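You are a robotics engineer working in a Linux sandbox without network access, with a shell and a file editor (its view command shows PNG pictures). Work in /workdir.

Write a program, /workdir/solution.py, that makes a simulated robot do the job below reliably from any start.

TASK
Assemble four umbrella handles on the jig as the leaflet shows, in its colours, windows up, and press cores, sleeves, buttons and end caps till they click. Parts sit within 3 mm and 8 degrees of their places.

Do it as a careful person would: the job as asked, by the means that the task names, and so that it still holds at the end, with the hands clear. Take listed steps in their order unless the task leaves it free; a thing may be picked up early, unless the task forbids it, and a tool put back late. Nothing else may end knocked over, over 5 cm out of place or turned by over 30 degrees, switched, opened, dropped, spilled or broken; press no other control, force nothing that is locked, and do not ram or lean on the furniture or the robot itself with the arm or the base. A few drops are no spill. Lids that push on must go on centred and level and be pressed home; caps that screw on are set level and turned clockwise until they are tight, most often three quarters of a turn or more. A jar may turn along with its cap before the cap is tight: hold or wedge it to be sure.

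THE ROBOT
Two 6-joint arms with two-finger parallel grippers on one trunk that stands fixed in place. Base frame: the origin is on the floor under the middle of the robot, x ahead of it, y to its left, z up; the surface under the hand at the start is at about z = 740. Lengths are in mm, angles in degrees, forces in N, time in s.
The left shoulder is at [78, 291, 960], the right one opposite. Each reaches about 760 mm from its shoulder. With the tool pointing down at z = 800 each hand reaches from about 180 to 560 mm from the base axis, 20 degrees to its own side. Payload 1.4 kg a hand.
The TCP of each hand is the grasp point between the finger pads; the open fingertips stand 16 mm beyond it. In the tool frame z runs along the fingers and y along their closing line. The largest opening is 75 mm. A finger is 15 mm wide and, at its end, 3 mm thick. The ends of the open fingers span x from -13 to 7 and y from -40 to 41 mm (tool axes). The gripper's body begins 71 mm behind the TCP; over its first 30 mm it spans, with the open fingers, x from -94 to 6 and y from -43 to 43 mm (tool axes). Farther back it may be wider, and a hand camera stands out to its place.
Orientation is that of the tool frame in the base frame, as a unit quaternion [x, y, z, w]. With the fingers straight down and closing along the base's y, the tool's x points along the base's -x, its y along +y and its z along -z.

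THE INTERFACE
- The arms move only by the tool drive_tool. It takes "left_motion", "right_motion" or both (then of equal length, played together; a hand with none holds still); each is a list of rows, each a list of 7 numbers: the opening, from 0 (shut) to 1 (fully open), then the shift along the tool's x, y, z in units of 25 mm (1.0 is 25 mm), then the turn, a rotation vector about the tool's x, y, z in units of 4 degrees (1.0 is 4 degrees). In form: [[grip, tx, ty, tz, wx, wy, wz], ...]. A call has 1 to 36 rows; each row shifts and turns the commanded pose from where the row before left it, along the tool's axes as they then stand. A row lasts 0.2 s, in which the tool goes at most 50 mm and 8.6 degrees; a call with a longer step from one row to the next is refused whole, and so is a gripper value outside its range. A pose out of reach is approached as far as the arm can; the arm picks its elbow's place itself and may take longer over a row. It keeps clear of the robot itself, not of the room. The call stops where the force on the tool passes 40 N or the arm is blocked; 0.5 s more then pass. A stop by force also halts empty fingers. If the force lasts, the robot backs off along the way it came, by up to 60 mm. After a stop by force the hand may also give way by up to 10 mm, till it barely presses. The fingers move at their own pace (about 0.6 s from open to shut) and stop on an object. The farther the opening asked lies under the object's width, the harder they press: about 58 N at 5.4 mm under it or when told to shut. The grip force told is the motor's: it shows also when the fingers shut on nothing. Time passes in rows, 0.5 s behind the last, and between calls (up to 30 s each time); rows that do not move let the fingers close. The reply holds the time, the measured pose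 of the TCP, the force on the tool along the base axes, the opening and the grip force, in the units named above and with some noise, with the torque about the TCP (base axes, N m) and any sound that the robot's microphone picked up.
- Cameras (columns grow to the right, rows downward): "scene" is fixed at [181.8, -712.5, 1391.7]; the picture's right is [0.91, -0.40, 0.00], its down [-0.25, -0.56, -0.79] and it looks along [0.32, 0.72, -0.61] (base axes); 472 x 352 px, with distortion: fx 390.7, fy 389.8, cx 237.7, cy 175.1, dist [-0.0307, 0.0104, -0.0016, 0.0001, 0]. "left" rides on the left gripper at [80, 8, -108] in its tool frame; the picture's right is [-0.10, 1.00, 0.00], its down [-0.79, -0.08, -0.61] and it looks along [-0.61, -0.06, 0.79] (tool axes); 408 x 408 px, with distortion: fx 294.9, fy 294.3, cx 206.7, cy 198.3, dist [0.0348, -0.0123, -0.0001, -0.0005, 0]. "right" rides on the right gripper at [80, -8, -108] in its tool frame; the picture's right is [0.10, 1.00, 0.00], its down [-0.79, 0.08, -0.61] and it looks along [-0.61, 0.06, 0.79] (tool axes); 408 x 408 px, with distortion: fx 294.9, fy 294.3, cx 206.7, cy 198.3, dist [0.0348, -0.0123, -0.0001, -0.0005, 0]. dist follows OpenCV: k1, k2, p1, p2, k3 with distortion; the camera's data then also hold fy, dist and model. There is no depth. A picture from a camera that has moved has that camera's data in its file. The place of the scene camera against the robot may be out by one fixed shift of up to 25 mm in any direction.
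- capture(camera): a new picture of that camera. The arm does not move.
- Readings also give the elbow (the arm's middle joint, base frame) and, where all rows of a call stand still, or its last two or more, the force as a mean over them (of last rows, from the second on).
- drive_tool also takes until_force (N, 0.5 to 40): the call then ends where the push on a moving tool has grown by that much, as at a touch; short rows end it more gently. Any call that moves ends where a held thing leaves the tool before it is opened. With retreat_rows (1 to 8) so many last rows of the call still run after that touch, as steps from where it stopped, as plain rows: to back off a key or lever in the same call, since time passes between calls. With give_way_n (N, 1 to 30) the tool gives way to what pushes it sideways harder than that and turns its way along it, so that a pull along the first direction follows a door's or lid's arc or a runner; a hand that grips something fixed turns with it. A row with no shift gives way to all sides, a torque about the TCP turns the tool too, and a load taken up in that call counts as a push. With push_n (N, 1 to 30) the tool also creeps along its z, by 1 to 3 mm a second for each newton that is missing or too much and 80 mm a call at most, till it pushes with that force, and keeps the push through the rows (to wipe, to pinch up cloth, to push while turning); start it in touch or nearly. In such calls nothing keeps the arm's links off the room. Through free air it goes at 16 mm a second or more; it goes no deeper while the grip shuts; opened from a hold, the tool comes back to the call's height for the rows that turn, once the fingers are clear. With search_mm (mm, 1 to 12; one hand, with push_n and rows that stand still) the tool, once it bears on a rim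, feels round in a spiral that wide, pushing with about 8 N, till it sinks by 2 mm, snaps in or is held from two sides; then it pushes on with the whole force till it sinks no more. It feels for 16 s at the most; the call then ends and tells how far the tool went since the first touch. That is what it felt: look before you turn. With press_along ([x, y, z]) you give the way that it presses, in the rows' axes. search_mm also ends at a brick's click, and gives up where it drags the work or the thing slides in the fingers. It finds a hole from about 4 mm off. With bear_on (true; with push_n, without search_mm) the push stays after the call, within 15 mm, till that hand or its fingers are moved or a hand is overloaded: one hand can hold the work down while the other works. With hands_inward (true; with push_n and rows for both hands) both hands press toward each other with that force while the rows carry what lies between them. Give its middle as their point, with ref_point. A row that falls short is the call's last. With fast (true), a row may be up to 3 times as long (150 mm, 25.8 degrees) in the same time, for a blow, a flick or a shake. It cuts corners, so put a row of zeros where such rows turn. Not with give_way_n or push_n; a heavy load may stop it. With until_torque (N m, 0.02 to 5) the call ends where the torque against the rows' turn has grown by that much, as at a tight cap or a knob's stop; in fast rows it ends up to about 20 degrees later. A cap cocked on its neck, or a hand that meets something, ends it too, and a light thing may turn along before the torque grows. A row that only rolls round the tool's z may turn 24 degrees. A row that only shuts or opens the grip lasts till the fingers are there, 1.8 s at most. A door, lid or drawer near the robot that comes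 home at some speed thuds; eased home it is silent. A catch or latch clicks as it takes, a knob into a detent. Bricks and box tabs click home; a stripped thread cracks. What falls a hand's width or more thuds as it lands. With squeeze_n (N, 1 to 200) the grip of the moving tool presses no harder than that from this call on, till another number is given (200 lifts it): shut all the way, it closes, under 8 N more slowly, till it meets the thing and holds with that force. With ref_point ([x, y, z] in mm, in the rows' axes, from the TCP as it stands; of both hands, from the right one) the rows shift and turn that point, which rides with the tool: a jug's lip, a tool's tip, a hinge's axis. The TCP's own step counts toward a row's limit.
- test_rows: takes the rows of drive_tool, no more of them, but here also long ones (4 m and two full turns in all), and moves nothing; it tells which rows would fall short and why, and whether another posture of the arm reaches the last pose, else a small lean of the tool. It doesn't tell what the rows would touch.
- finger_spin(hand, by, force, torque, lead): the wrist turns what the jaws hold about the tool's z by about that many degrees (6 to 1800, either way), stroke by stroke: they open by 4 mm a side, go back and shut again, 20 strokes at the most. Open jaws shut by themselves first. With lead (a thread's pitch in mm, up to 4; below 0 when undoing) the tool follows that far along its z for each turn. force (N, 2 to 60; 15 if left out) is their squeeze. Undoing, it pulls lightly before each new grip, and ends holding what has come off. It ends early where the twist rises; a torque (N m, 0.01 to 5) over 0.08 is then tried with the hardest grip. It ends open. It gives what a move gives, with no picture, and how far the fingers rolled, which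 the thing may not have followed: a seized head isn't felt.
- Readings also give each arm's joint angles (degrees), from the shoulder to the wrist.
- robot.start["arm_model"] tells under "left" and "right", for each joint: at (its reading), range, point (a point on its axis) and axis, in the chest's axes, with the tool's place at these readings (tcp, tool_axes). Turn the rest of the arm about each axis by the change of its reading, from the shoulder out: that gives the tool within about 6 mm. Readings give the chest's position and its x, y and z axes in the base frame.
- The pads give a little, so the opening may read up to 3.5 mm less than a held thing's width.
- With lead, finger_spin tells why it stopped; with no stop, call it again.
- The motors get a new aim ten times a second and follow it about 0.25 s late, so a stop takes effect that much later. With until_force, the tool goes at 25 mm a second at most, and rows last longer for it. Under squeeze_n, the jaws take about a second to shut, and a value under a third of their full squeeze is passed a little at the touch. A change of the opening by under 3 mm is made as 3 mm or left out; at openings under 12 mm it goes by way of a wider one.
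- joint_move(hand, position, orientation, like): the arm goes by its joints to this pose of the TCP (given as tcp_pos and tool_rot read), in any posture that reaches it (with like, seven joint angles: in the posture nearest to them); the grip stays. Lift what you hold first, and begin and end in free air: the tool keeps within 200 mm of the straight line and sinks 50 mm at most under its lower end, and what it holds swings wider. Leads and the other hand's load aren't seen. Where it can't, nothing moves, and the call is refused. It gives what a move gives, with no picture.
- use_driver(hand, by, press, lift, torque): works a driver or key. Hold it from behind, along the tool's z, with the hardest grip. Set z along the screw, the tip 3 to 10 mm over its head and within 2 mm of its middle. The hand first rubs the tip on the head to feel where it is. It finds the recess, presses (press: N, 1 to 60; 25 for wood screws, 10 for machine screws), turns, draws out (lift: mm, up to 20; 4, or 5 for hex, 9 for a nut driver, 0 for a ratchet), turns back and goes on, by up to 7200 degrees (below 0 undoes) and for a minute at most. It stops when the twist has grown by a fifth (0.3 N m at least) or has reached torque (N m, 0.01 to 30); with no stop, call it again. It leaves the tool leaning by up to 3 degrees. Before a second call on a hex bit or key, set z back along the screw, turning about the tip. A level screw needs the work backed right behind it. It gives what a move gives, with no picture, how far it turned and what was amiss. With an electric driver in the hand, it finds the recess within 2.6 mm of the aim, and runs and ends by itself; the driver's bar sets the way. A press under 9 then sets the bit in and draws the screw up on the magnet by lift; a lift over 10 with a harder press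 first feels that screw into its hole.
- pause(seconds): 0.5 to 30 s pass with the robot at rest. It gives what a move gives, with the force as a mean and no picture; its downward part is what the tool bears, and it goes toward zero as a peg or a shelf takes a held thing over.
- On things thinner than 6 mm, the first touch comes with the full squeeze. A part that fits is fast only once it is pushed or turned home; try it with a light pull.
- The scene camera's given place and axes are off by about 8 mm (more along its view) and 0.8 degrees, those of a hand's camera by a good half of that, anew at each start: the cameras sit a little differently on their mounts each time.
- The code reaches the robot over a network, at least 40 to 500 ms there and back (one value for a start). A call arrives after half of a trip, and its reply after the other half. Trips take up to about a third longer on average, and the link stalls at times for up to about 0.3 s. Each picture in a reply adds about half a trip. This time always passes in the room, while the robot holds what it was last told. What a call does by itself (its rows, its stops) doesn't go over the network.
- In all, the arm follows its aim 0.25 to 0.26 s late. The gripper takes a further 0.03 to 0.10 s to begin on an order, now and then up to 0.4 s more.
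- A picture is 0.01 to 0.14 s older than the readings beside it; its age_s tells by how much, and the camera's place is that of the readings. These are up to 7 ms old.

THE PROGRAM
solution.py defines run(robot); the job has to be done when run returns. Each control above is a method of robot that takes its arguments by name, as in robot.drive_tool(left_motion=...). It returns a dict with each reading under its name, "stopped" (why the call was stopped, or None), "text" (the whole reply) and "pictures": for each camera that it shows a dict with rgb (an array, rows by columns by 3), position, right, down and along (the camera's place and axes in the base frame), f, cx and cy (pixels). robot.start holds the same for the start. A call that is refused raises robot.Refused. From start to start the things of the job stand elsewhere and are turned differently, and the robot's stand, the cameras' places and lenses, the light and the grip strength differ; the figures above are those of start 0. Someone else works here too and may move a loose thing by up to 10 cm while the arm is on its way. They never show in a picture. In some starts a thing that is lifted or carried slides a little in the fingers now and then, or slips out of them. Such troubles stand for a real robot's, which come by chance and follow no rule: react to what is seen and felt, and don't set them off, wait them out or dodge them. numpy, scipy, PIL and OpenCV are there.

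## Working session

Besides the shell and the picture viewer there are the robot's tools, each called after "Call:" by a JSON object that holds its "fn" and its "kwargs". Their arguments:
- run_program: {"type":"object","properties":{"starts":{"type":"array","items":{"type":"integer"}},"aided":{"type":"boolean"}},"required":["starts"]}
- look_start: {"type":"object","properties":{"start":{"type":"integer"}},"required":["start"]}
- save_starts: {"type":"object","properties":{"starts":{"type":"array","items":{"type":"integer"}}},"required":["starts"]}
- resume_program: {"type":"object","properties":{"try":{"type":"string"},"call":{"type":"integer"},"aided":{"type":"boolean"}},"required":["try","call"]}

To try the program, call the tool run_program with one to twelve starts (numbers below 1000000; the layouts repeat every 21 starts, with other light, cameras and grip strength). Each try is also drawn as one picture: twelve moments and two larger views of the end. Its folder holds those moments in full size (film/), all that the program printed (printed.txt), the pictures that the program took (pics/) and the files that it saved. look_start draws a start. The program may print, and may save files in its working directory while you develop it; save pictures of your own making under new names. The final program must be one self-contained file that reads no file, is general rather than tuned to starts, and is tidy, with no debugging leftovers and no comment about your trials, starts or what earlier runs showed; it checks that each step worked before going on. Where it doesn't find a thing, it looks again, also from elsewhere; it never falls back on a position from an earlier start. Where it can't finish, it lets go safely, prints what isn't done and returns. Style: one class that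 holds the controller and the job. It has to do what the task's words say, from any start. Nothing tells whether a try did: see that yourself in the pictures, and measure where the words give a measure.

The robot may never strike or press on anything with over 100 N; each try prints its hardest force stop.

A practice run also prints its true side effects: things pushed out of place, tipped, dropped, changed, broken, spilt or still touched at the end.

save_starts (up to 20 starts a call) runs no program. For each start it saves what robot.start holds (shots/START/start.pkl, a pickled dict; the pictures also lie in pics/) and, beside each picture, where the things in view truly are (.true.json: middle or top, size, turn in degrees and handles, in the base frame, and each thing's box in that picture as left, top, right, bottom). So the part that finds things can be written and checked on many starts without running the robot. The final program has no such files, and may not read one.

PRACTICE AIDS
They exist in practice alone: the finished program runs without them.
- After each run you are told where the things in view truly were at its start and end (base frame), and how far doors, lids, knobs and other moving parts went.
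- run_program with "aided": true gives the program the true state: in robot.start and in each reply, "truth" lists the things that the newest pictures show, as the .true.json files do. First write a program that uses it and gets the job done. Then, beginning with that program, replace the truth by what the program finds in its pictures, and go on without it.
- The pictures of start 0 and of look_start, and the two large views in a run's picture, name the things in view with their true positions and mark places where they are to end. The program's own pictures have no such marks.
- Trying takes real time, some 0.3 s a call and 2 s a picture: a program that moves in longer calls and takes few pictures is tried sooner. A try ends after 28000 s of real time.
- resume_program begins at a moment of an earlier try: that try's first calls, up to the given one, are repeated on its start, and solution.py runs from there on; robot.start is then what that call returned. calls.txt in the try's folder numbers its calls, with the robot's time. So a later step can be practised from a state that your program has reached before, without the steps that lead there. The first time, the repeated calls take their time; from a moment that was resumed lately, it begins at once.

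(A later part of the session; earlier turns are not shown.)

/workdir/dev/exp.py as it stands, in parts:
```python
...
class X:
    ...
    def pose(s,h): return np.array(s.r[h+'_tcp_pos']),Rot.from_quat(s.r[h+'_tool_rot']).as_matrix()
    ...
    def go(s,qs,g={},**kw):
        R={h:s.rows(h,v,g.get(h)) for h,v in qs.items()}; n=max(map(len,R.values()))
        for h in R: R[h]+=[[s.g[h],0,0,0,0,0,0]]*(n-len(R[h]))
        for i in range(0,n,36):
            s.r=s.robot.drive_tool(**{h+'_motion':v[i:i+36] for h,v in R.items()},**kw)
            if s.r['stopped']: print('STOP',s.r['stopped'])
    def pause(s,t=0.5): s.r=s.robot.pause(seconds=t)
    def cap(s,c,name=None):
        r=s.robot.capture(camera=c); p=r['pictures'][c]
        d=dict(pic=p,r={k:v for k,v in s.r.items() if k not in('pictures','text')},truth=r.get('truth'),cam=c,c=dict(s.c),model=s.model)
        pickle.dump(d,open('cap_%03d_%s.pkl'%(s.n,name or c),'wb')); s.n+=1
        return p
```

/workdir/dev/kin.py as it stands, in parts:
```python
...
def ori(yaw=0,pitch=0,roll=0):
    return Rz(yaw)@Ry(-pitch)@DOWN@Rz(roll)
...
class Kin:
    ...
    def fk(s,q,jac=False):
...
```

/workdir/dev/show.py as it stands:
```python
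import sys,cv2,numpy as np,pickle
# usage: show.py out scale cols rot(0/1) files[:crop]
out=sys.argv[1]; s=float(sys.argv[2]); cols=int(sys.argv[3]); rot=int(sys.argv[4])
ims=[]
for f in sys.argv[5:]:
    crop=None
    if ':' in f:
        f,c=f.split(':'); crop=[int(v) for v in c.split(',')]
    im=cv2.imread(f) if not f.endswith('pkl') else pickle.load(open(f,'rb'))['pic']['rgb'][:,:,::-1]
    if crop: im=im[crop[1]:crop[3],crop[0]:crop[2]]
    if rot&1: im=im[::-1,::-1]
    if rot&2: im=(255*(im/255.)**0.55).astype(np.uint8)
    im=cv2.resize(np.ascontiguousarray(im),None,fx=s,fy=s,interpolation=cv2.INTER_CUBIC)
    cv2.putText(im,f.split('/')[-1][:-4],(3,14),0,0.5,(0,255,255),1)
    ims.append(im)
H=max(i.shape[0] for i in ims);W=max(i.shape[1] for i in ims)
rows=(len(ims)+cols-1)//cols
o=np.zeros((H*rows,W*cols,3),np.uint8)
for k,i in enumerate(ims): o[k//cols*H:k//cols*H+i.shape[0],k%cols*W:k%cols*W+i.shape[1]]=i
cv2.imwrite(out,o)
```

```bash
cd /workdir; cat > tmp/t.py <<'E'
import pickle,glob,numpy as np
from scipy.spatial.transform import Rotation as Rot
np.set_printoptions(precision=2,suppress=True,linewidth=250)
for s in [0,5,21,22,23,24,25,42,43,44,66,88,110,132,1003,2004,30005,400006,777,5151,90909,123456]:
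    try: d=pickle.load(open(f'shots/{s}/start.pkl','rb'))
    except Exception as e: print(s,'none'); continue
    o=[]
    for h in('right','left'):
        p=d['pictures'][h]; R=Rot.from_quat(d[h+'_tool_rot']).as_matrix()
        o+=[p['f'],p['cx'],p['cy'],p['rgb'].shape[0],round(p['dist'][0],3),R.T@(p['position']-d[h+'_tcp_pos']),R.T@p['along']]
    print(s,s%21,d['chest position'],*o,d['pictures']['scene']['rgb'].shape[:2])
E
sleep 20; python3 tmp/t.py
```

```text
0 0 [-0.1, -0.1, 960.0] 294.9 206.7 198.3 408 0.035 [  80.29   -8.25 -107.8 ] [-0.61  0.06  0.79] 294.9 206.7 198.3 408 0.035 [  78.98    7.9  -108.01] [-0.61 -0.06  0.79] (352, 472)
5 5 [-0.0, 0.0, 960.1] 294.9 206.7 198.3 408 0.035 [  80.13   -8.25 -107.93] [-0.61  0.06  0.79] 294.9 206.7 198.3 408 0.035 [  78.41    7.69 -108.02] [-0.61 -0.06  0.79] (352, 472)
21 0 [0.1, -0.2, 959.9] 294.9 206.7 198.3 408 0.035 [  80.39   -8.34 -107.82] [-0.61  0.06  0.79] 294.9 206.7 198.3 408 0.035 [  78.5     7.64 -107.86] [-0.61 -0.06  0.79] (352, 472)
22 1 [-0.1, 0.1, 960.0] 294.9 206.7 198.3 408 0.035 [  80.57   -8.14 -107.57] [-0.61  0.06  0.79] 294.9 206.7 198.3 408 0.035 [  78.64    7.49 -107.8 ] [-0.61 -0.06  0.79] (352, 472)
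23 2 [0.2, -0.1, 960.1] 294.9 206.7 198.3 408 0.035 [  80.52   -8.31 -107.58] [-0.61  0.06  0.79] 294.9 206.7 198.3 408 0.035 [  78.99    7.6  -107.76] [-0.61 -0.06  0.79] (352, 472)
24 3 [-0.1, 0.1, 960.2] 294.9 206.7 198.3 408 0.035 [  80.28   -8.19 -107.53] [-0.61  0.06  0.79] 294.9 206.7 198.3 408 0.035 [  78.6     7.95 -107.91] [-0.61 -0.06  0.79] (352, 472)
25 4 [-0.0, 0.1, 960.0] 294.9 206.7 198.3 408 0.035 [  80.52   -8.32 -107.87] [-0.61  0.06  0.79] 294.9 206.7 198.3 408 0.035 [  78.63    7.65 -108.03] [-0.61 -0.06  0.79] (352, 472)
42 0 [0.1, -0.2, 960.2] 294.9 206.7 198.3 408 0.035 [  80.48   -8.3  -107.82] [-0.61  0.06  0.79] 294.9 206.7 198.3 408 0.035 [  78.92    7.74 -107.7 ] [-0.61 -0.06  0.79] (352, 472)
43 1 [-0.1, -0.1, 959.9] 294.9 206.7 198.3 408 0.035 [  81.52   -8.43 -107.15] [-0.61  0.06  0.79] 294.9 206.7 198.3 408 0.035 [  78.4     7.22 -107.89] [-0.61 -0.06  0.79] (352, 472)
44 2 [0.0, -0.2, 960.0] 294.9 206.7 198.3 408 0.035 [  80.39   -8.19 -107.57] [-0.61  0.06  0.79] 294.9 206.7 198.3 408 0.035 [  78.51    8.02 -107.98] [-0.61 -0.06  0.79] (352, 472)
66 3 [0.1, 0.0, 959.9] 294.9 206.7 198.3 408 0.035 [  80.35   -7.99 -107.82] [-0.61  0.06  0.79] 294.9 206.7 198.3 408 0.035 [  79.09    7.67 -107.95] [-0.61 -0.06  0.79] (352, 472)
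88 4 [0.0, -0.1, 959.9] 294.9 206.7 198.3 408 0.035 [  80.21   -8.42 -107.63] [-0.61  0.06  0.79] 294.9 206.7 198.3 408 0.035 [  78.83    7.45 -108.03] [-0.61 -0.06  0.79] (352, 472)
110 5 [0.1, 0.0, 959.9] 294.9 206.7 198.3 408 0.035 [  80.23   -8.05 -107.73] [-0.61  0.06  0.79] 294.9 206.7 198.3 408 0.035 [  78.82    7.67 -108.03] [-0.61 -0.06  0.79] (352, 472)
132 6 [-0.2, -0.0, 959.9] 294.9 206.7 198.3 408 0.035 [  80.52   -8.1  -107.87] [-0.61  0.06  0.79] 294.9 206.7 198.3 408 0.035 [  77.66    7.7  -106.64] [-0.61 -0.06  0.79] (352, 472)
1003 16 [0.1, -0.1, 960.1] 294.9 206.7 198.3 408 0.035 [  80.32   -8.56 -107.93] [-0.61  0.06  0.79] 294.9 206.7 198.3 408 0.035 [  78.87    7.7  -107.87] [-0.61 -0.06  0.79] (352, 472)
2004 9 [0.1, -0.0, 960.0] 294.9 206.7 198.3 408 0.035 [  80.55   -8.5  -107.64] [-0.61  0.06  0.79] 294.9 206.7 198.3 408 0.035 [  78.98    7.59 -108.23] [-0.61 -0.06  0.79] (352, 472)
30005 17 [-0.0, -0.1, 960.0] 294.9 206.7 198.3 408 0.035 [  80.31   -8.32 -107.83] [-0.61  0.06  0.79] 294.9 206.7 198.3 408 0.035 [  78.82    7.43 -108.17] [-0.61 -0.06  0.79] (352, 472)
400006 19 [0.1, 0.2, 959.9] 294.9 206.7 198.3 408 0.035 [  80.55   -8.32 -108.31] [-0.61  0.06  0.79] 294.9 206.7 198.3 408 0.035 [  78.78    7.78 -107.99] [-0.61 -0.06  0.79] (352, 472)
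777 0 [0.1, 0.0, 960.0] 294.9 206.7 198.3 408 0.035 [  80.46   -8.51 -107.6 ] [-0.61  0.06  0.79] 294.9 206.7 198.3 408 0.035 [  79.01    7.61 -107.9 ] [-0.61 -0.06  0.79] (352, 472)
5151 6 [0.1, -0.1, 960.0] 294.9 206.7 198.3 408 0.035 [  80.24   -8.12 -107.61] [-0.61  0.06  0.79] 294.9 206.7 198.3 408 0.035 [  78.7     7.97 -108.19] [-0.61 -0.06  0.79] (352, 472)
90909 0 [0.0, 0.1, 960.0] 294.9 206.7 198.3 408 0.035 [  80.34   -8.51 -107.87] [-0.61  0.06  0.79] 294.9 206.7 198.3 408 0.035 [  78.91    7.61 -108.03] [-0.61 -0.06  0.79] (352, 472)
123456 18 [0.1, 0.1, 960.0] 294.9 206.7 198.3 408 0.035 [  80.33   -8.08 -107.66] [-0.61  0.06  0.79] 294.9 206.7 198.3 408 0.035 [  78.43    7.89 -107.9 ] [-0.61 -0.06  0.79] (352, 472)
```

```bash
cd /workdir
cat > dev/vis0.py <<'E'
import numpy as np,cv2,pickle,glob
from scipy.spatial.transform import Rotation as Rot
def frame(R=None,p=(0,0,0)):
    T=np.eye(4); T[:3,3]=p
    if R is not None: T[:3,:3]=R
    return T
def campose(p): return frame(Rot.from_matrix(np.c_[p['right'],p['down'],p['along']]).as_matrix(),p['position'])
def proj(p,X):
    x=X[...,0]/X[...,2];y=X[...,1]/X[...,2];r=x*x+y*y;k1,k2,p1,p2,k3=p['dist'];g=1+r*(k1+r*k2)
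    return np.stack([p['cx']+p['f']*(x*g+2*p1*x*y+p2*(r+2*x*x)),p['cy']+p['fy']*(y*g+p1*(r+2*y*y)+2*p2*x*y)],-1)
def ap(T,X): return X@T[:3,:3].T+T[:3,3]
def ortho(p,T,z,x0,x1,y0,y1,s):
    xs=np.arange(x1,x0,-1/s);ys=np.arange(y1,y0,-1/s)
    G=np.stack(np.broadcast_arrays(xs[:,None],ys[None,:],z),-1)
    u=proj(p,ap(np.linalg.inv(T),G)).astype(np.float32)
    im=cv2.remap(np.ascontiguousarray(p['rgb'][:,:,::-1]),u[...,0],u[...,1],cv2.INTER_CUBIC)
    for x in range(int(x0),int(x1),10): cv2.putText(im,str(x),(0,int((x1-x)*s)+4),0,.35,(0,255,255),1); cv2.line(im,(26,int((x1-x)*s)),(34,int((x1-x)*s)),(0,255,255))
    for y in range(int(y0),int(y1),20): cv2.putText(im,str(y),(int((y1-y)*s)-10,10),0,.35,(0,255,255),1); cv2.line(im,(int((y1-y)*s),12),(int((y1-y)*s),20),(0,255,255))
    return im
def load(f): return pickle.load(open(f,'rb'))
E
cat > tmp/t.py <<'E'
import sys;sys.path.insert(0,'dev')
from vis0 import *
p=load('shots/0/start.pkl')['pictures']['right']; T=campose(p)
q=load('shots/0/start.pkl')['pictures']['left']; U=campose(q)
cv2.imwrite('tmp/a.png',np.vstack([ortho(p,T,748,420,560,-100,260,4),ortho(p,T,795,500,560,-100,260,4),ortho(q,U,795,500,560,-100,260,4)]))
E
python3 tmp/t.py
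```

```text
(no output)
```

View /workdir/tmp/a.png

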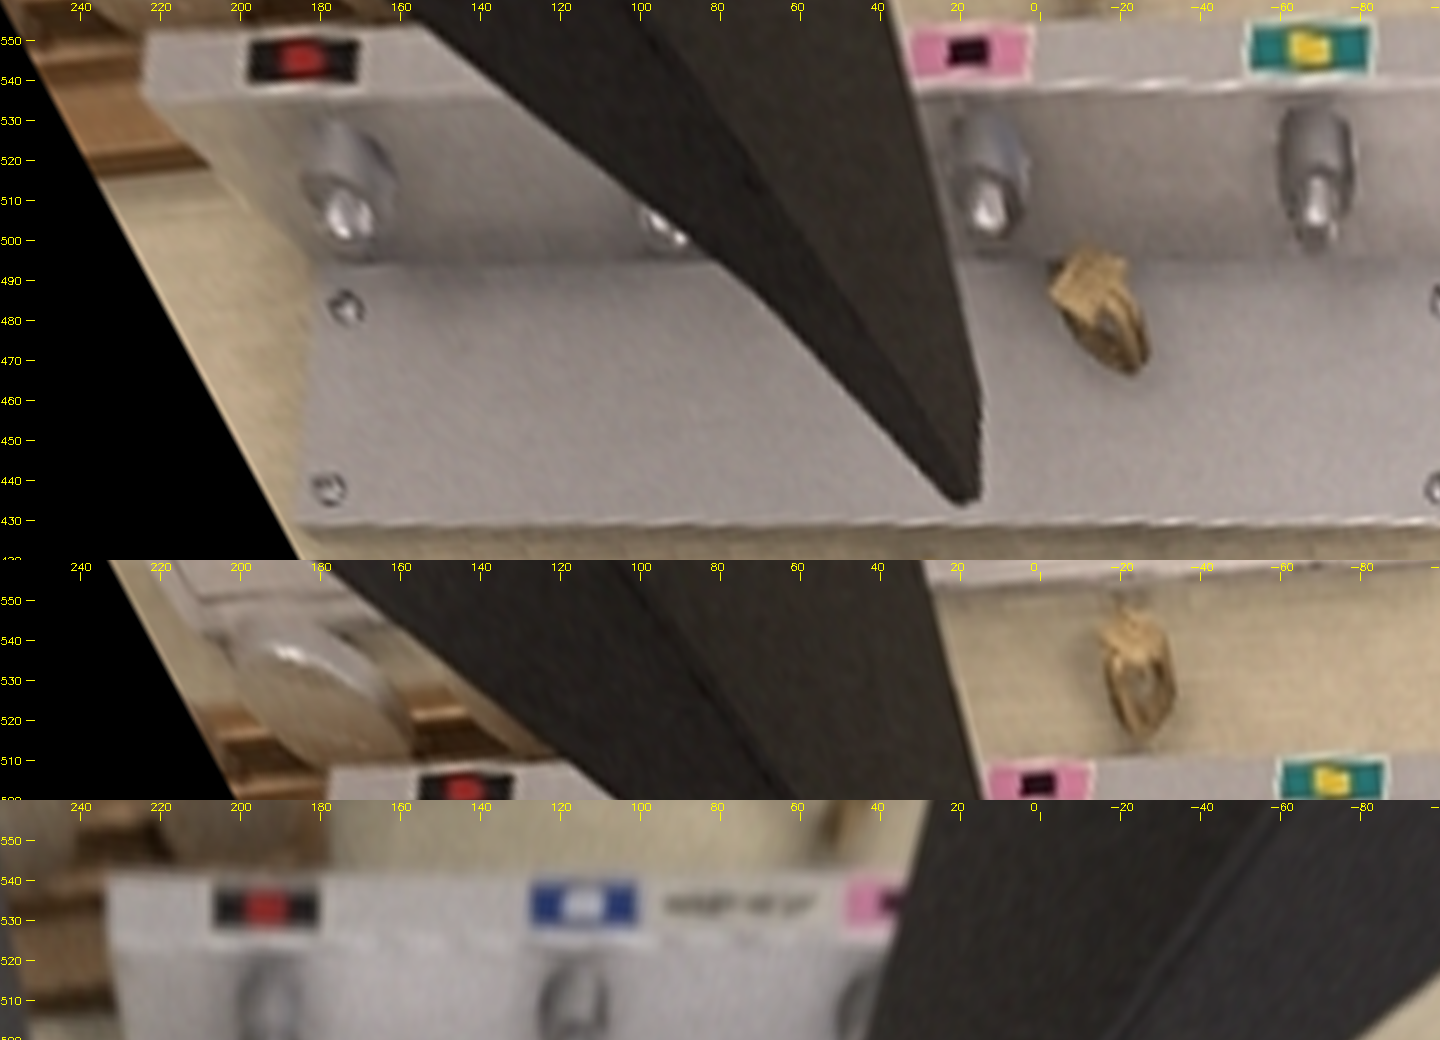

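```bash
cd /workdir; cat > solution.py <<'E'
import sys; sys.path.insert(0,'/workdir/dev')
from exp import *
def run(robot):
    x=X(robot); L,Rr=x.k['left'],x.k['right']
    def ik(h,p,R):
        q,e=x.k[h].ik(np.array(p,float),R,x.c[h])
        if e>1: print('bad',h,p,e)
        return q
    x.go({'left':[ik('left',[300,380,930],ori())],'right':[ik('right',[300,-380,930],ori())]})
    # right camera looks at left gripper
    x.go({'right':[ik('right',[330,-30,900],ori(80,50))]})
    for yaw,g in((0,1),(0,0),(-90,1),(-90,0),(60,1)):
        q=ik('left',[350,170,860],ori(yaw,0)); x.go({'left':[q]*3},{'left':g}); x.cap('right','grip')
    x.go({'left':[ik('left',[300,380,930],ori())],'right':[ik('right',[330,-30,900],ori(0,0))]})
    h='right'; log=[]
    def rec(tag):
        x.pause(.5); log.append((tag,x.c[h].copy(),x.q(h),x.pose(h)[0],x.r[h+'_force'],x.r[h+'_wrist_torque'])); x.cap(h,tag)
        print(tag,x.k[h].fk(x.c[h])[0],x.pose(h)[0],x.c[h]-x.q(h),x.r[h+'_force'],x.r[h+'_wrist_torque'])
    for z in(800,770,760,750,740,730,720,710,700,690,710,730,750,800):
        x.go({h:[ik(h,[400,60,z],ori(10,0))]},{h:0}); rec('table')
    x.go({h:[ik(h,[440,-25,830],ori(0,10))]})
    x.go({h:[ik(h,[480,-25,790],ori(0,10))]})
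    for px in(500,520,530,540,550,560,570,580,590,600,570,540,510,480):
        x.go({h:[ik(h,[px,-25,790],ori(0,20))]},{h:0}); rec('wall')
    pickle.dump(log,open('log.pkl','wb'))
E
```

```text
(no output)
```

Call:
{"fn": "run_program", "kwargs": {"starts": [0]}}

```text
start 0: the program ran to its end; ended at 83 s after 99 calls; force stops 1, the hardest at 47 N; side effects: none; picture: runs/010_start0/film.png
truly, at the start (base frame, mm): beige catch middle [616.0, 19.0, 753.0], turned 52.0 degrees; beige catch middle [355.0, -44.0, 753.0], turned -135.0 degrees; beige catch middle [635.0, -330.0, 753.0], turned -26.0 degrees; beige catch middle [497.0, 8.0, 761.0], turned 150.0 degrees; sprung core middle [351.0, -144.0, 767.0], turned 177.0 degrees; sprung core middle [348.0, -206.0, 767.0], turned 177.0 degrees; sprung core middle [345.0, -268.0, 767.0], turned 177.0 degrees; sprung core middle [341.0, -330.0, 767.0], turned 177.0 degrees; black grip sleeve middle [336.0, 396.0, 770.0], turned 167.0 degrees; blue grip sleeve middle [363.0, 517.0, 770.0], turned 167.0 degrees; pink grip sleeve middle [349.0, 456.0, 770.0], turned 167.0 degrees; teal grip sleeve middle [322.0, 335.0, 770.0], turned 167.0 degrees; red button middle [415.0, -322.0, 744.0], turned -58.0 degrees; white button middle [357.0, -4.0, 744.0], turned 171.0 degrees; black button middle [412.0, -166.0, 744.0], turned 124.0 degrees; yellow button middle [431.0, 58.0, 744.0], turned -56.0 degrees
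truly, at the end (base frame, mm): beige catch middle [616.0, 19.0, 753.0], turned 52.0 degrees; beige catch middle [355.0, -44.0, 753.0], turned -135.0 degrees; beige catch middle [635.0, -330.0, 753.0], turned -26.0 degrees; beige catch middle [497.0, 13.0, 761.0], turned 145.0 degrees; sprung core middle [351.0, -144.0, 767.0], turned 177.0 degrees; sprung core middle [348.0, -206.0, 767.0], turned 177.0 degrees; sprung core middle [345.0, -268.0, 767.0], turned 177.0 degrees; sprung core middle [341.0, -330.0, 767.0], turned 177.0 degrees; black grip sleeve middle [336.0, 396.0, 770.0], turned 167.0 degrees; blue grip sleeve middle [363.0, 517.0, 770.0], turned 167.0 degrees; pink grip sleeve middle [349.0, 456.0, 770.0], turned 167.0 degrees; teal grip sleeve middle [322.0, 335.0, 770.0], turned 167.0 degrees; red button middle [415.0, -322.0, 744.0], turned -58.0 degrees; white button middle [357.0, -4.0, 744.0], turned 171.0 degrees; black button middle [412.0, -166.0, 744.0], turned 124.0 degrees; yellow button middle [431.0, 58.0, 744.0], turned -56.0 degrees
8  0.5  0.3] [5.4, 5.0, 10.3] [-0.07, -0.01, 0.03]
table [400.  60. 750.] [402.8  62.3 762.7] [ 0.2  0.9  1.2 -1.1  0.4  0.3] [-2.9, -3.2, 4.5] [0.02, -0.11, 0.02]
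table [399.6  59.7 799.9] [401.2  58.2 802.7] [ 0.4  1.6 -2.6  1.2  0.6  0.6] [-0.5, -2.1, 0.4] [0.08, -0.02, 0.02]
wall [500. -25. 790.] [497.6 -27.8 777.3] [ 0.5 -2.1  1.2 -1.   1.  -0.6] [9.5, 5.3, -0.9] [0.04, 0.11, -0.02]
wall [520. -25. 790.] [514.9 -18.5 797.7] [-0.5  1.  -0.1 -0.9  0.8 -0.9] [-13.5, -7.1, 1.3] [0.03, -0.1, -0.07]
wall [530. -25. 790.] [512.4 -17.5 800.3] [-1.2  1.4 -0.2 -3.5  1.3 -0.8] [-16.0, -6.7, 2.0] [0.03, -0.18, -0.09]
wall [540. -25. 790.] [509.  -16.5 803.2] [-1.7  1.5  0.7 -6.9  2.4 -0.9] [-6.0, 1.4, 6.1] [-0.09, -0.03, -0.09]
wall [550. -25. 790.] [505.2 -14.6 806.1] [-2.3  2.9 -1.6 -8.2  3.4 -0.9] [-19.6, -6.8, 6.5] [0.0, -0.22, -0.13]
bad right [560, -25, 790] 3.4721703159581194
wall [557.2 -26.6 789.6] [500.4 -14.3 808.2] [ -2.7   7.9 -11.1  -5.9   4.4  -1.1] [-13.6, -1.3, 8.0] [0.02, -0.23, -0.09]
bad right [570, -25, 790] 14.291974563855348
wall [560.1 -30.5 788.5] [500.9 -14.8 808.2] [ -3.    7.6 -10.3  -6.6   5.   -0.9] [-14.0, 0.5, 9.1] [-0.03, -0.22, -0.11]
bad right [580, -25, 790] 21.95487566642006
wall [563.5 -34.  787.5] [501.1 -16.6 807.5] [-3.1  6.6 -8.3 -8.3  5.5 -0.8] [-10.2, 2.7, 10.4] [-0.15, -0.01, -0.06]
bad right [590, -25, 790] 29.630840688669203
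wall [566.8 -37.5 786.6] [500.7 -15.4 808.8] [-3.5  7.1 -8.8 -8.4  6.3 -0.9] [-5.6, 5.2, 10.6] [-0.14, -0.11, -0.05]
bad right [600, -25, 790] 37.33960743204352
wall [570.  -40.8 785.7] [500.9 -15.8 808.7] [-3.7  7.2 -8.8 -8.8  6.5 -1.1] [-8.1, 5.1, 10.2] [-0.17, -0.06, -0.04]
bad right [570, -25, 790] 14.29197456385606
wall [560.1 -30.5 788.5] [501.3 -14.3 808.5] [ -2.4   8.7 -12.6  -5.1   7.1   0.2] [-14.9, -2.1, 9.3] [0.13, -0.16, 0.04]
bad right [540, -25, 790] 339.78024749205764
STOP stopped in row 6 (right hand): the force on the tool passed its limit at 47 N (the readings are from after the stop); the commanded pose is now the measured one
wall [ 363.5 -129.5  570.3] [488.8 -17.3 795.9] [ -1.2  40.1 -18.4  11.7   7.4   0.9] [5.4, 4.2, 0.7] [-0.04, -0.07, 0.01]
bad right [510, -25, 790] 324.31608504613286
wall [ 358.9 -120.6  569.9] [489.3 -12.4 799.8] [ -0.2  40.1 -17.4  11.5   7.1   1.8] [-0.8, -1.0, -0.4] [0.03, 0.07, 0.04]
bad right [480, -25, 790] 310.4740119924057
wall [ 353.5 -110.8  569.4] [477.9  -4.1 785. ] [ -0.2  40.8 -22.1  14.1   6.1   1.8] [5.5, 3.5, -2.1] [-0.02, 0.1, 0.04]
```

```bash
cd /workdir; head -14 runs/010_start0/printed.txt;  python3 dev/show.py tmp/a.png 2 3 3 $(for f in runs/010_start0/cap_00[0-4]*; do echo $f:70,40,340,340; done) runs/010_start0/cap_009*:70,40,340,340
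```

```text
table [399.6  59.7 799.9] [400.8  60.7 802.6] [ 0.1  3.5 -6.5  3.5  0.2 -0.6] [-4.5, -3.7, 0.3] [0.06, -0.05, -0.02]
table [400.  60. 770.] [403.2  61.7 778.4] [ 0.2  1.1 -0.2  0.1  0.2 -0.6] [-7.6, -8.2, 1.1] [0.08, -0.02, -0.07]
table [400.  60. 760.] [404.4  62.1 773.3] [ 0.3  1.3  0.7 -0.7  0.3 -0.5] [0.6, 0.1, 1.9] [-0.01, 0.06, -0.08]
table [400.  60. 750.] [403.8  62.  762.7] [ 0.3  1.7 -0.4 -0.1  0.3 -0.4] [1.8, 0.2, 2.5] [-0.01, 0.06, -0.04]
table [400.  60. 740.] [404.2  61.7 762.1] [ 0.3  2.4  0.4 -1.6  0.3 -0.4] [4.5, 2.9, 5.8] [-0.04, 0.03, -0.06]
table [400.  60. 730.] [404.   61.8 761.7] [ 0.3  3.1  0.9 -2.9  0.3 -0.4] [-0.4, 0.1, 7.6] [-0.13, 0.01, -0.1]
table [400.  60. 720.] [403.8  61.6 761.1] [ 0.3  4.2  1.1 -4.1  0.3 -0.3] [-1.0, -0.9, 10.8] [-0.1, 0.02, -0.08]
table [400.  60. 710.] [403.8  61.7 760.7] [ 0.3  5.3  0.9 -5.   0.3 -0.2] [-3.0, -3.9, 13.5] [-0.1, 0.02, -0.09]
table [400.  60. 700.] [403.2  62.3 760.5] [ 0.2  6.   1.6 -6.7  0.4  0. ] [-5.8, -8.2, 17.3] [0.03, -0.16, -0.1]
table [400.  60. 690.] [402.4  62.4 760.5] [ 0.1  6.6  2.6 -8.6  0.4  0.2] [-6.4, -7.8, 20.0] [0.06, -0.14, -0.09]
table [400.  60. 710.] [403.3  61.8 761.1] [ 0.2  4.4  2.9 -6.3  0.5  0.3] [5.9, 2.6, 15.9] [-0.08, 0.01, 0.0]
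table [400.  60. 730.] [403.3  61.7 761.8] [ 0.3  2.4  2.4 -3.8  0.5  0.3] [5.4, 5.0, 10.3] [-0.07, -0.01, 0.03]
table [400.  60. 750.] [402.8  62.3 762.7] [ 0.2  0.9  1.2 -1.1  0.4  0.3] [-2.9, -3.2, 4.5] [0.02, -0.11, 0.02]
table [399.6  59.7 799.9] [401.2  58.2 802.7] [ 0.4  1.6 -2.6  1.2  0.6  0.6] [-0.5, -2.1, 0.4] [0.08, -0.02, 0.02][ WARN:0@0.066] global loadsave.cpp:275 findDecoder imread_('runs/010_start0/cap_009*'): can't open/read file: check file path/integrity
Traceback (most recent call last):
  File "/workdir/dev/show.py", line 10, in <module>
    if crop: im=im[crop[1]:crop[3],crop[0]:crop[2]]
                ~~^^^^^^^^^^^^^^^^^^^^^^^^^^^^^^^^^
TypeError: 'NoneType' object is not subscriptable
```

View /workdir/tmp/a.png

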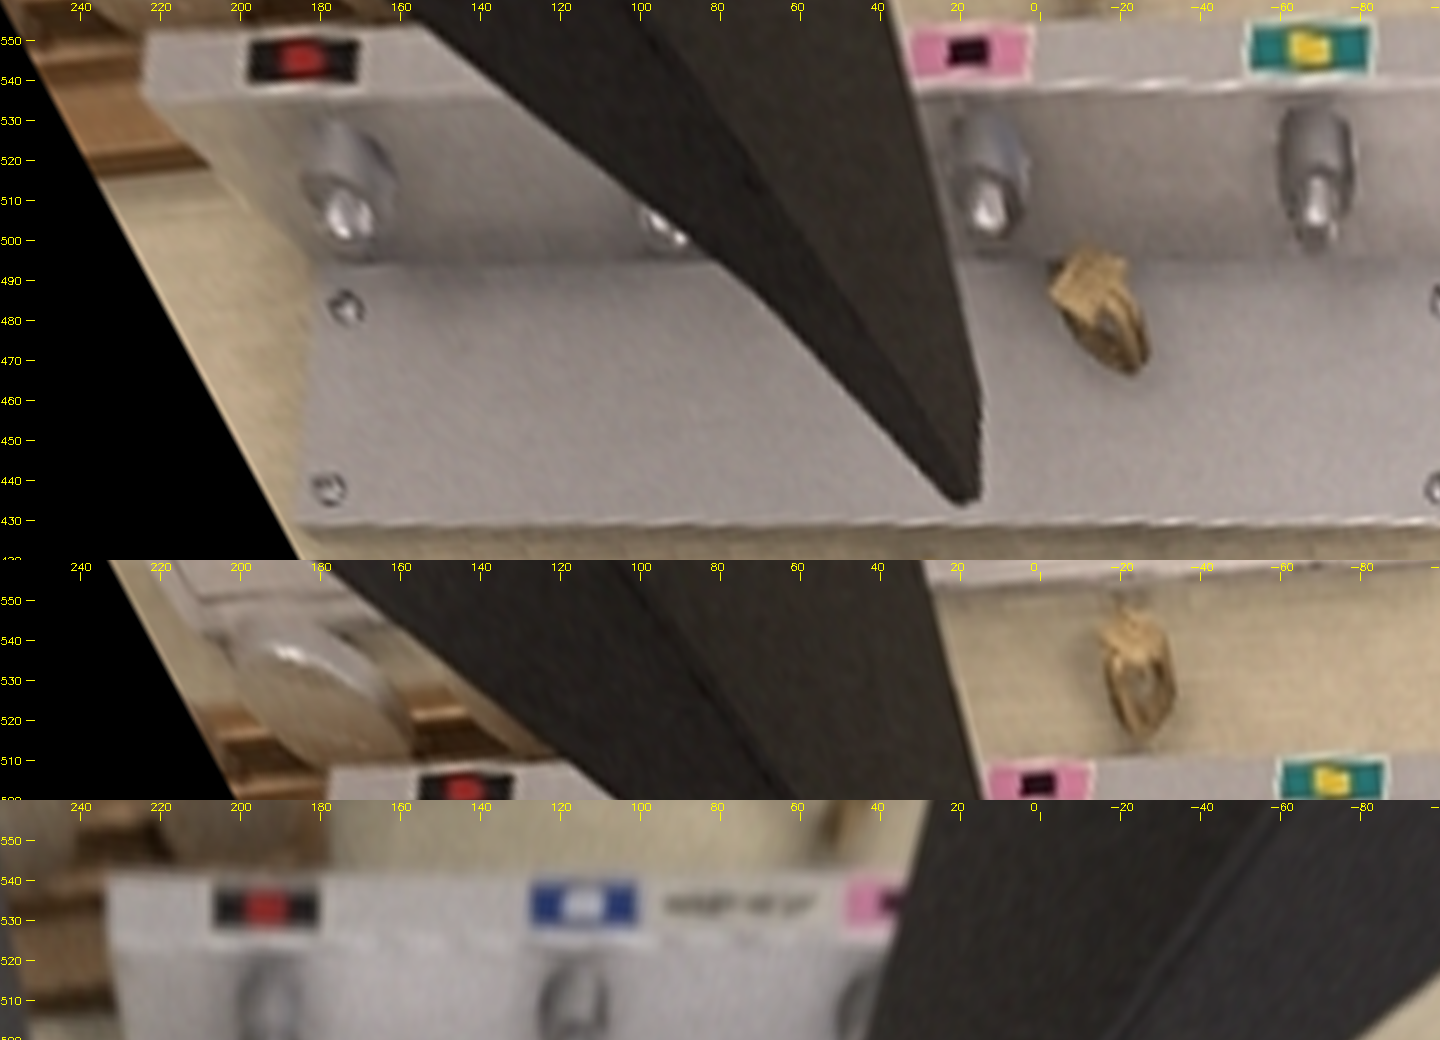

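```bash
cd /workdir; python3 dev/show.py tmp/a.png 1.5 3 3 $(for f in runs/010_start0/cap_00[0-4]*; do echo $f:70,20,340,340; done) && echo ok
```

```text
ok
```

View /workdir/tmp/a.png

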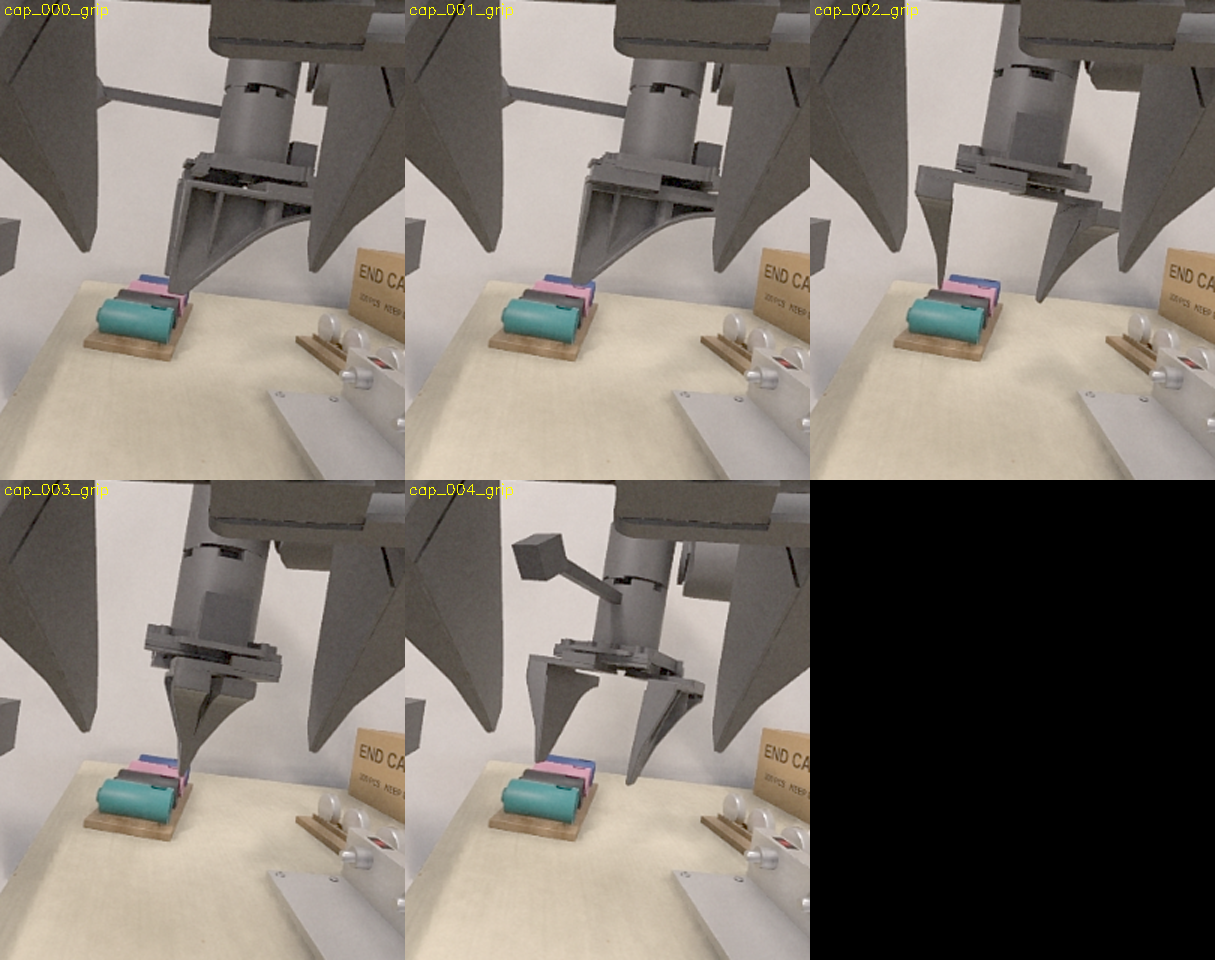

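```bash
cd /workdir
cat > dev/vis.py <<'E'
import numpy as np, cv2, pickle, glob
from scipy.spatial.transform import Rotation as Rot
from scipy.spatial import ConvexHull
inv=np.linalg.inv; norm=np.linalg.norm
def load(f): return pickle.load(open(f,'rb'))
def frame(R=None,p=(0,0,0)):
    T=np.eye(4); T[:3,3]=p
    if R is not None: T[:3,:3]=R
    return T
def twist(v): return frame(cv2.Rodrigues(np.radians(np.asarray(v[3:],float)))[0],v[:3])
def untwist(T): return np.r_[T[:3,3],np.degrees(Rot.from_matrix(T[:3,:3]).as_rotvec())]
def ap(T,X): return np.asarray(X,float)@T[:3,:3].T+T[:3,3]
def campose(p): return frame(Rot.from_matrix(np.c_[p['right'],p['down'],p['along']]).as_matrix(),p['position'])
def toolpose(r,h): return frame(Rot.from_quat(r[h+'_tool_rot']).as_matrix(),r[h+'_tcp_pos'])
def project(p,X):
    z=np.maximum(X[...,2],1.); x=X[...,0]/z;y=X[...,1]/z;r=np.minimum(x*x+y*y,2.);k1,k2,p1,p2,k3=p['dist'];g=1+r*(k1+r*k2)
    return np.stack([p['cx']+p['f']*(x*g+2*p1*x*y+p2*(r+2*x*x)),p['cy']+p['fy']*(y*g+p1*(r+2*y*y)+2*p2*x*y)],-1)
def rays(p,u):
    K=np.array([[p['f'],0,p['cx']],[0,p['fy'],p['cy']],[0,0,1]])
    x=cv2.undistortPoints(np.asarray(u,float).reshape(-1,1,2),K,np.asarray(p['dist'],float))[:,0]
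    return np.c_[x,np.ones(len(x))]
def prepare(p):
    img=cv2.GaussianBlur(cv2.resize(p['rgb'].astype(np.float32),None,fx=2,fy=2,interpolation=cv2.INTER_CUBIC),(0,0),1.2)
    gx=cv2.Sobel(img,-1,1,0,scale=.25); gy=cv2.Sobel(img,-1,0,1,scale=.25); m=np.full((1,3),1/3,np.float32)
    p['S']=cv2.merge([cv2.transform(a,m) for a in(gx*gx,gx*gy,gy*gy)]); p['img']=img
    return p
def sample(img,u):
    u=(2*u+.5).astype(np.float32); return cv2.remap(img,u[...,0],u[...,1],cv2.INTER_LINEAR)
def strength(p,u,n):
    S=sample(p['S'],u); nx,ny=n[:,None,0],n[:,None,1]
    return np.sqrt(np.maximum(S[...,0]*nx*nx+2*S[...,1]*nx*ny+S[...,2]*ny*ny,0))
# ---- models
class M:
    def __init__(s): s.P=[];s.D=[];s.W=[];s.cyl=[];s.solids=[];s.tag=[]
    def line(s,a,b,step=3,w=1,tag='',trim=.8):
        a=np.array(a,float);b=np.array(b,float);L=norm(b-a);n=max(1,int(round(round(L,1)/step+.013)));d=(b-a)/L;trim=min(trim,L/4)
        t=trim+(np.arange(n)+.5)/n*(L-2*trim); s.P.append(a+t[:,None]*d);s.D.append(np.tile(d,(n,1)));s.W.append(np.full(n,w,float));s.tag+=[tag]*n
    def poly(s,pts,closed=True,**k):
        pts=list(pts)
        for a,b in zip(pts,pts[1:]+pts[:1] if closed else pts[1:]): s.line(a,b,**k)
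    def rect(s,x0,x1,y0,y1,z,**k): s.poly([(x0,y0,z),(x1,y0,z),(x1,y1,z),(x0,y1,z)],**k)
    def solid(s,pts): s.solids.append(np.array(pts,float))
    def box(s,x0,x1,y0,y1,z0,z1,edges=True,**k):
        s.solid([(x,y,z) for x in(x0,x1) for y in(y0,y1) for z in(z0,z1)])
        if edges:
            s.rect(x0,x1,y0,y1,z0,**k);s.rect(x0,x1,y0,y1,z1,**k)
            for x in(x0,x1):
                for y in(y0,y1): s.line((x,y,z0),(x,y,z1),**k)
    def ring(s,x,r,y=0,z=0,n=24,w=1,tag='',a0=0,a1=360):
        a=np.radians(a0+(np.arange(n)+.5)/n*(a1-a0)); s.P.append(np.c_[np.full(n,x),y+r*np.sin(a),z+r*np.cos(a)]);s.D.append(np.c_[0*a,np.cos(a),-np.sin(a)]);s.W.append(np.full(n,w,float));s.tag+=[tag]*n
    def rod(s,x0,x1,r,y=0,z=0,n=5,w=1,tag='',r1=None):
        r1=r if r1 is None else r1
        a=np.arange(16)*np.pi/8; s.solid([(x,y+q*np.sin(t),z+q*np.cos(t)) for x,q in((x0,r),(x1,r1)) for t in a])
        if n: s.cyl.append((x0,x1,r,r1,y,z,n,w,tag))
    def done(s,hull=True):
        s.P=np.vstack(s.P) if s.P else np.zeros((0,3));s.D=np.vstack(s.D) if s.D else np.zeros((0,3));s.W=np.concatenate(s.W) if s.W else np.zeros(0)
        if hull: s.planes=[np.unique(np.round(ConvexHull(v).equations,4),axis=0) for v in s.solids]
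        return s
    def edges(s,eye):
        P,D,W,tag=[s.P],[s.D],[s.W],list(s.tag)
        for x0,x1,r,r1,y,z,n,w,tg in s.cyl:
            e=eye[1:]-(y,z);a=np.arctan2(e[0],e[1]);b=np.arccos(min(1,r/max(norm(e),1e-6)));t=(np.arange(n)+.5)/n;q=r+(r1-r)*t
            for c in(a-b,a+b):
                P.append(np.c_[x0+(x1-x0)*t,y+q*np.sin(c),z+q*np.cos(c)]);D.append(np.tile([1.,0,0],(n,1)));W.append(np.full(n,w,float));tag+=[tg]*n
        return np.vstack(P),np.vstack(D),np.concatenate(W),np.array(tag)
def hidden(X,T,m,grow=0.):
    """X in camera frame; T camera<-model"""
    Ti=inv(T);o=Ti[:3,3];d=X@Ti[:3,:3].T;out=np.zeros(len(X),bool)
    for E in m.planes:
        a=d@E[:,:3].T;b=-(E[:,:3]@o+E[:,3]-grow)
        with np.errstate(divide='ignore',invalid='ignore'): t=b/a
        t0=np.where(a<0,t,0).max(1);t1=np.where(a>0,t,1).min(1)
        out|=np.maximum(t0,0)<np.minimum(t1,1)
    return out
def visible(p,T,m,others=()):
    P,D,W,tag=m.edges(inv(T)[:3,3]);X=ap(T,P);u=project(p,X);h,w=p['rgb'].shape[:2]
    ok=(X[:,2]>20)&(u[:,0]>3)&(u[:,0]<w-4)&(u[:,1]>3)&(u[:,1]<h-4)
    if 'mask' in p: ok[ok]=~p['mask'][u[ok,1].astype(int),u[ok,0].astype(int)]
    ok[ok]=~hidden(X[ok],T,m,-.25)
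    for To,mo,g in others: ok[ok]=~hidden(X[ok],To,mo,g)
    return P,D,W,tag,ok
def normals(p,T,P,D):
    u=project(p,ap(T,P));t=project(p,ap(T,P+.2*D))-u;t/=norm(t,axis=1)[:,None]+1e-9
    return u,np.c_[-t[:,1],t[:,0]]
def match(p,u,n,sig,floor=2.5):
    R=2.5*sig+1;o=np.arange(-R,R+.01,.25);t=np.c_[n[:,1],-n[:,0]]
    U=u[:,None]+o[None,:,None]*n[:,None]
    E=sum(strength(p,U+k*t[:,None],n) for k in(-.8,0,.8))/3
    c=E[:,1:-1];pk=(c>=E[:,:-2])&(c>E[:,2:])&(c>floor)
    sc=pk*np.sqrt(c)*np.exp(-.5*(o[1:-1]/sig)**2);i=sc.argmax(1);k=np.arange(len(u))
    ok=sc[k,i]>0; j=np.clip(i+1,2,len(o)-3); a,b,d=E[k,j-2],E[k,j],E[k,j+2]
    off=o[j]+.5*np.clip(.5*(a-d)/np.minimum(a-2*b+d,-1e-6),-.5,.5)
    return off,np.where(ok,b*b/(b*b+36),0)
def shift(p,u,n,W,R,step=1.5):
    g=np.arange(-R,R+.01,step);d=np.stack(np.meshgrid(g,g),-1).reshape(-1,2)
    E=strength(p,u[:,None]+d[None],n);Et=strength(p,u[:,None]+d[None],np.c_[n[:,1],-n[:,0]])
    E=np.maximum(E-Et,0); sc=W@(E/(E+8))*np.exp(-.15*(d**2).sum(1)/R**2)
    return d[sc.argmax()]
def fit(p,T,m,prior,others=(),sigs=(4,3,2,1.5,1,1),search=0,T0=None):
    """prior: 6x6 information on twist in model frame"""
    T0=T if T0 is None else T0
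    for it,sig in enumerate(sigs):
        P,D,W,tag,ok=visible(p,T,m,others);P,D,W=P[ok],D[ok],W[ok]
        if len(P)<8: return T,np.zeros((6,6)),0,0
        u,n=normals(p,T,P,D);d=shift(p,u,n,W,search) if it==0 and search else np.zeros(2)
        off,w=match(p,u+d,n,sig);goal=(n*(u+d)).sum(1)+off
        for k in range(3):
            u=project(p,ap(T,P));r=goal-(n*u).sum(1)
            J=np.stack([(n*(project(p,ap(T@twist(e*.01),P))-u)).sum(1)/.01 for e in np.eye(6)],1)
            ww=W*w/(1+((r-(n@d if k==0 else 0))/(.5*sig))**2)/(.7*sig)**2
            H=J.T@(J*ww[:,None]);e=untwist(inv(T)@T0)
            T=T@twist(np.linalg.solve(H+prior,J.T@(ww*r)+prior@e))
    good=W*w*np.exp(-.5*(r/.8)**2)
    return T,H,good.sum()/W.sum(),good.sum()
def draw(p,items,s=2,gamma=False):
    im=p['rgb'][:,:,::-1]
    if gamma: im=(255*(im/255.)**.55).astype(np.uint8)
    im=cv2.resize(np.ascontiguousarray(im),None,fx=s,fy=s,interpolation=cv2.INTER_CUBIC)
    for T,m,oth,col in items:
        P,D,W,tag,ok=visible(p,T,m,oth)
        for u in project(p,ap(T,P[ok])): cv2.circle(im,tuple(np.round(((u+.5)*s-.5)*16).astype(int)),10,col,-1,cv2.LINE_AA,4)
    return im
def grid(ims,cols):
    H=max(i.shape[0] for i in ims);W=max(i.shape[1] for i in ims);o=np.zeros((H*((len(ims)+cols-1)//cols),W*cols,3),np.uint8)
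    for k,i in enumerate(ims): o[k//cols*H:k//cols*H+i.shape[0],k%cols*W:k%cols*W+i.shape[1]]=i
    return o
def info(t,r): return np.diag(1/np.r_[np.broadcast_to(t,3),np.broadcast_to(r,3)].astype(float)**2)
E
cat > tmp/t.py <<'E'
import sys;sys.path.insert(0,'dev')
from vis import *
np.set_printoptions(precision=4,suppress=True,linewidth=200)
for h in('right','left'):
    Ts=[]
    for f in glob.glob('shots/*/start.pkl'):
        d=load(f);Ts.append(untwist(inv(toolpose(d,h))@campose(d['pictures'][h])))
    print(h,np.median(Ts,0),np.std(Ts,0)); C=twist(np.median(Ts,0)); print(C)
    Ts=[]
    for f in glob.glob(f'runs/008_start*/cap*{h}*'):
        d=load(f);Ts.append(untwist(inv(toolpose(d['r'],h))@campose(d['pic'])))
    print(h,np.median(Ts,0),np.std(Ts,0))
print([load(f)['r']['right_finger_gap'] for f in sorted(glob.glob('runs/008_start0/*right_fing*'))])
ims=[]
for f in ['runs/008_start21/cap_000_right_fing.pkl','runs/008_start21/cap_005_right_fing.pkl']:
    p=load(f)['pic']; im=draw(p,[],4,True)[560:1400]
    ims.append(im[:,:800] if '000' in f else im[:,420:1220])
im=grid(ims,2)
for y in range(140,350,10): cv2.putText(im,str(y),(0,(y-140)*4+6),0,.4,(0,255,255))
for x in range(0,200,10): cv2.putText(im,str(x),(x*4,10),0,.35,(0,255,255))
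cv2.imwrite('tmp/a.png',im)
E
python3 tmp/t.py
```

```text
right [  80.3925   -8.2944 -107.7707  -30.5975  -27.7207   81.0975] [0.2327 0.1569 0.1903 0.0859 0.0779 0.0612]
[[   0.0975   -0.7868   -0.6094   80.3925]
 [   0.9952    0.0769    0.06     -8.2944]
 [  -0.0003   -0.6124    0.7906 -107.7707]
 [   0.        0.        0.        1.    ]]
right [  80.3419   -8.2698 -107.7467  -30.5604  -27.7808   81.1708] [0.1814 0.2351 0.2216 0.082  0.0869 0.0862]
left [  78.8088    7.6473 -107.9815  -28.4637  -31.3515   91.7595] [0.3122 0.2085 0.3243 0.0842 0.0733 0.0556]
[[  -0.0973   -0.787    -0.6093   78.8088]
 [   0.9953   -0.0771   -0.0593    7.6473]
 [  -0.0003   -0.6121    0.7908 -107.9815]
 [   0.        0.        0.        1.    ]]
left [  78.7583    7.6735 -107.888   -28.4424  -31.3933   91.8625] [0.2949 0.2474 0.3984 0.121  0.1492 0.0952]
[74.9, 59.8, 45.1, 30.1, 15.0, 0.0]
```

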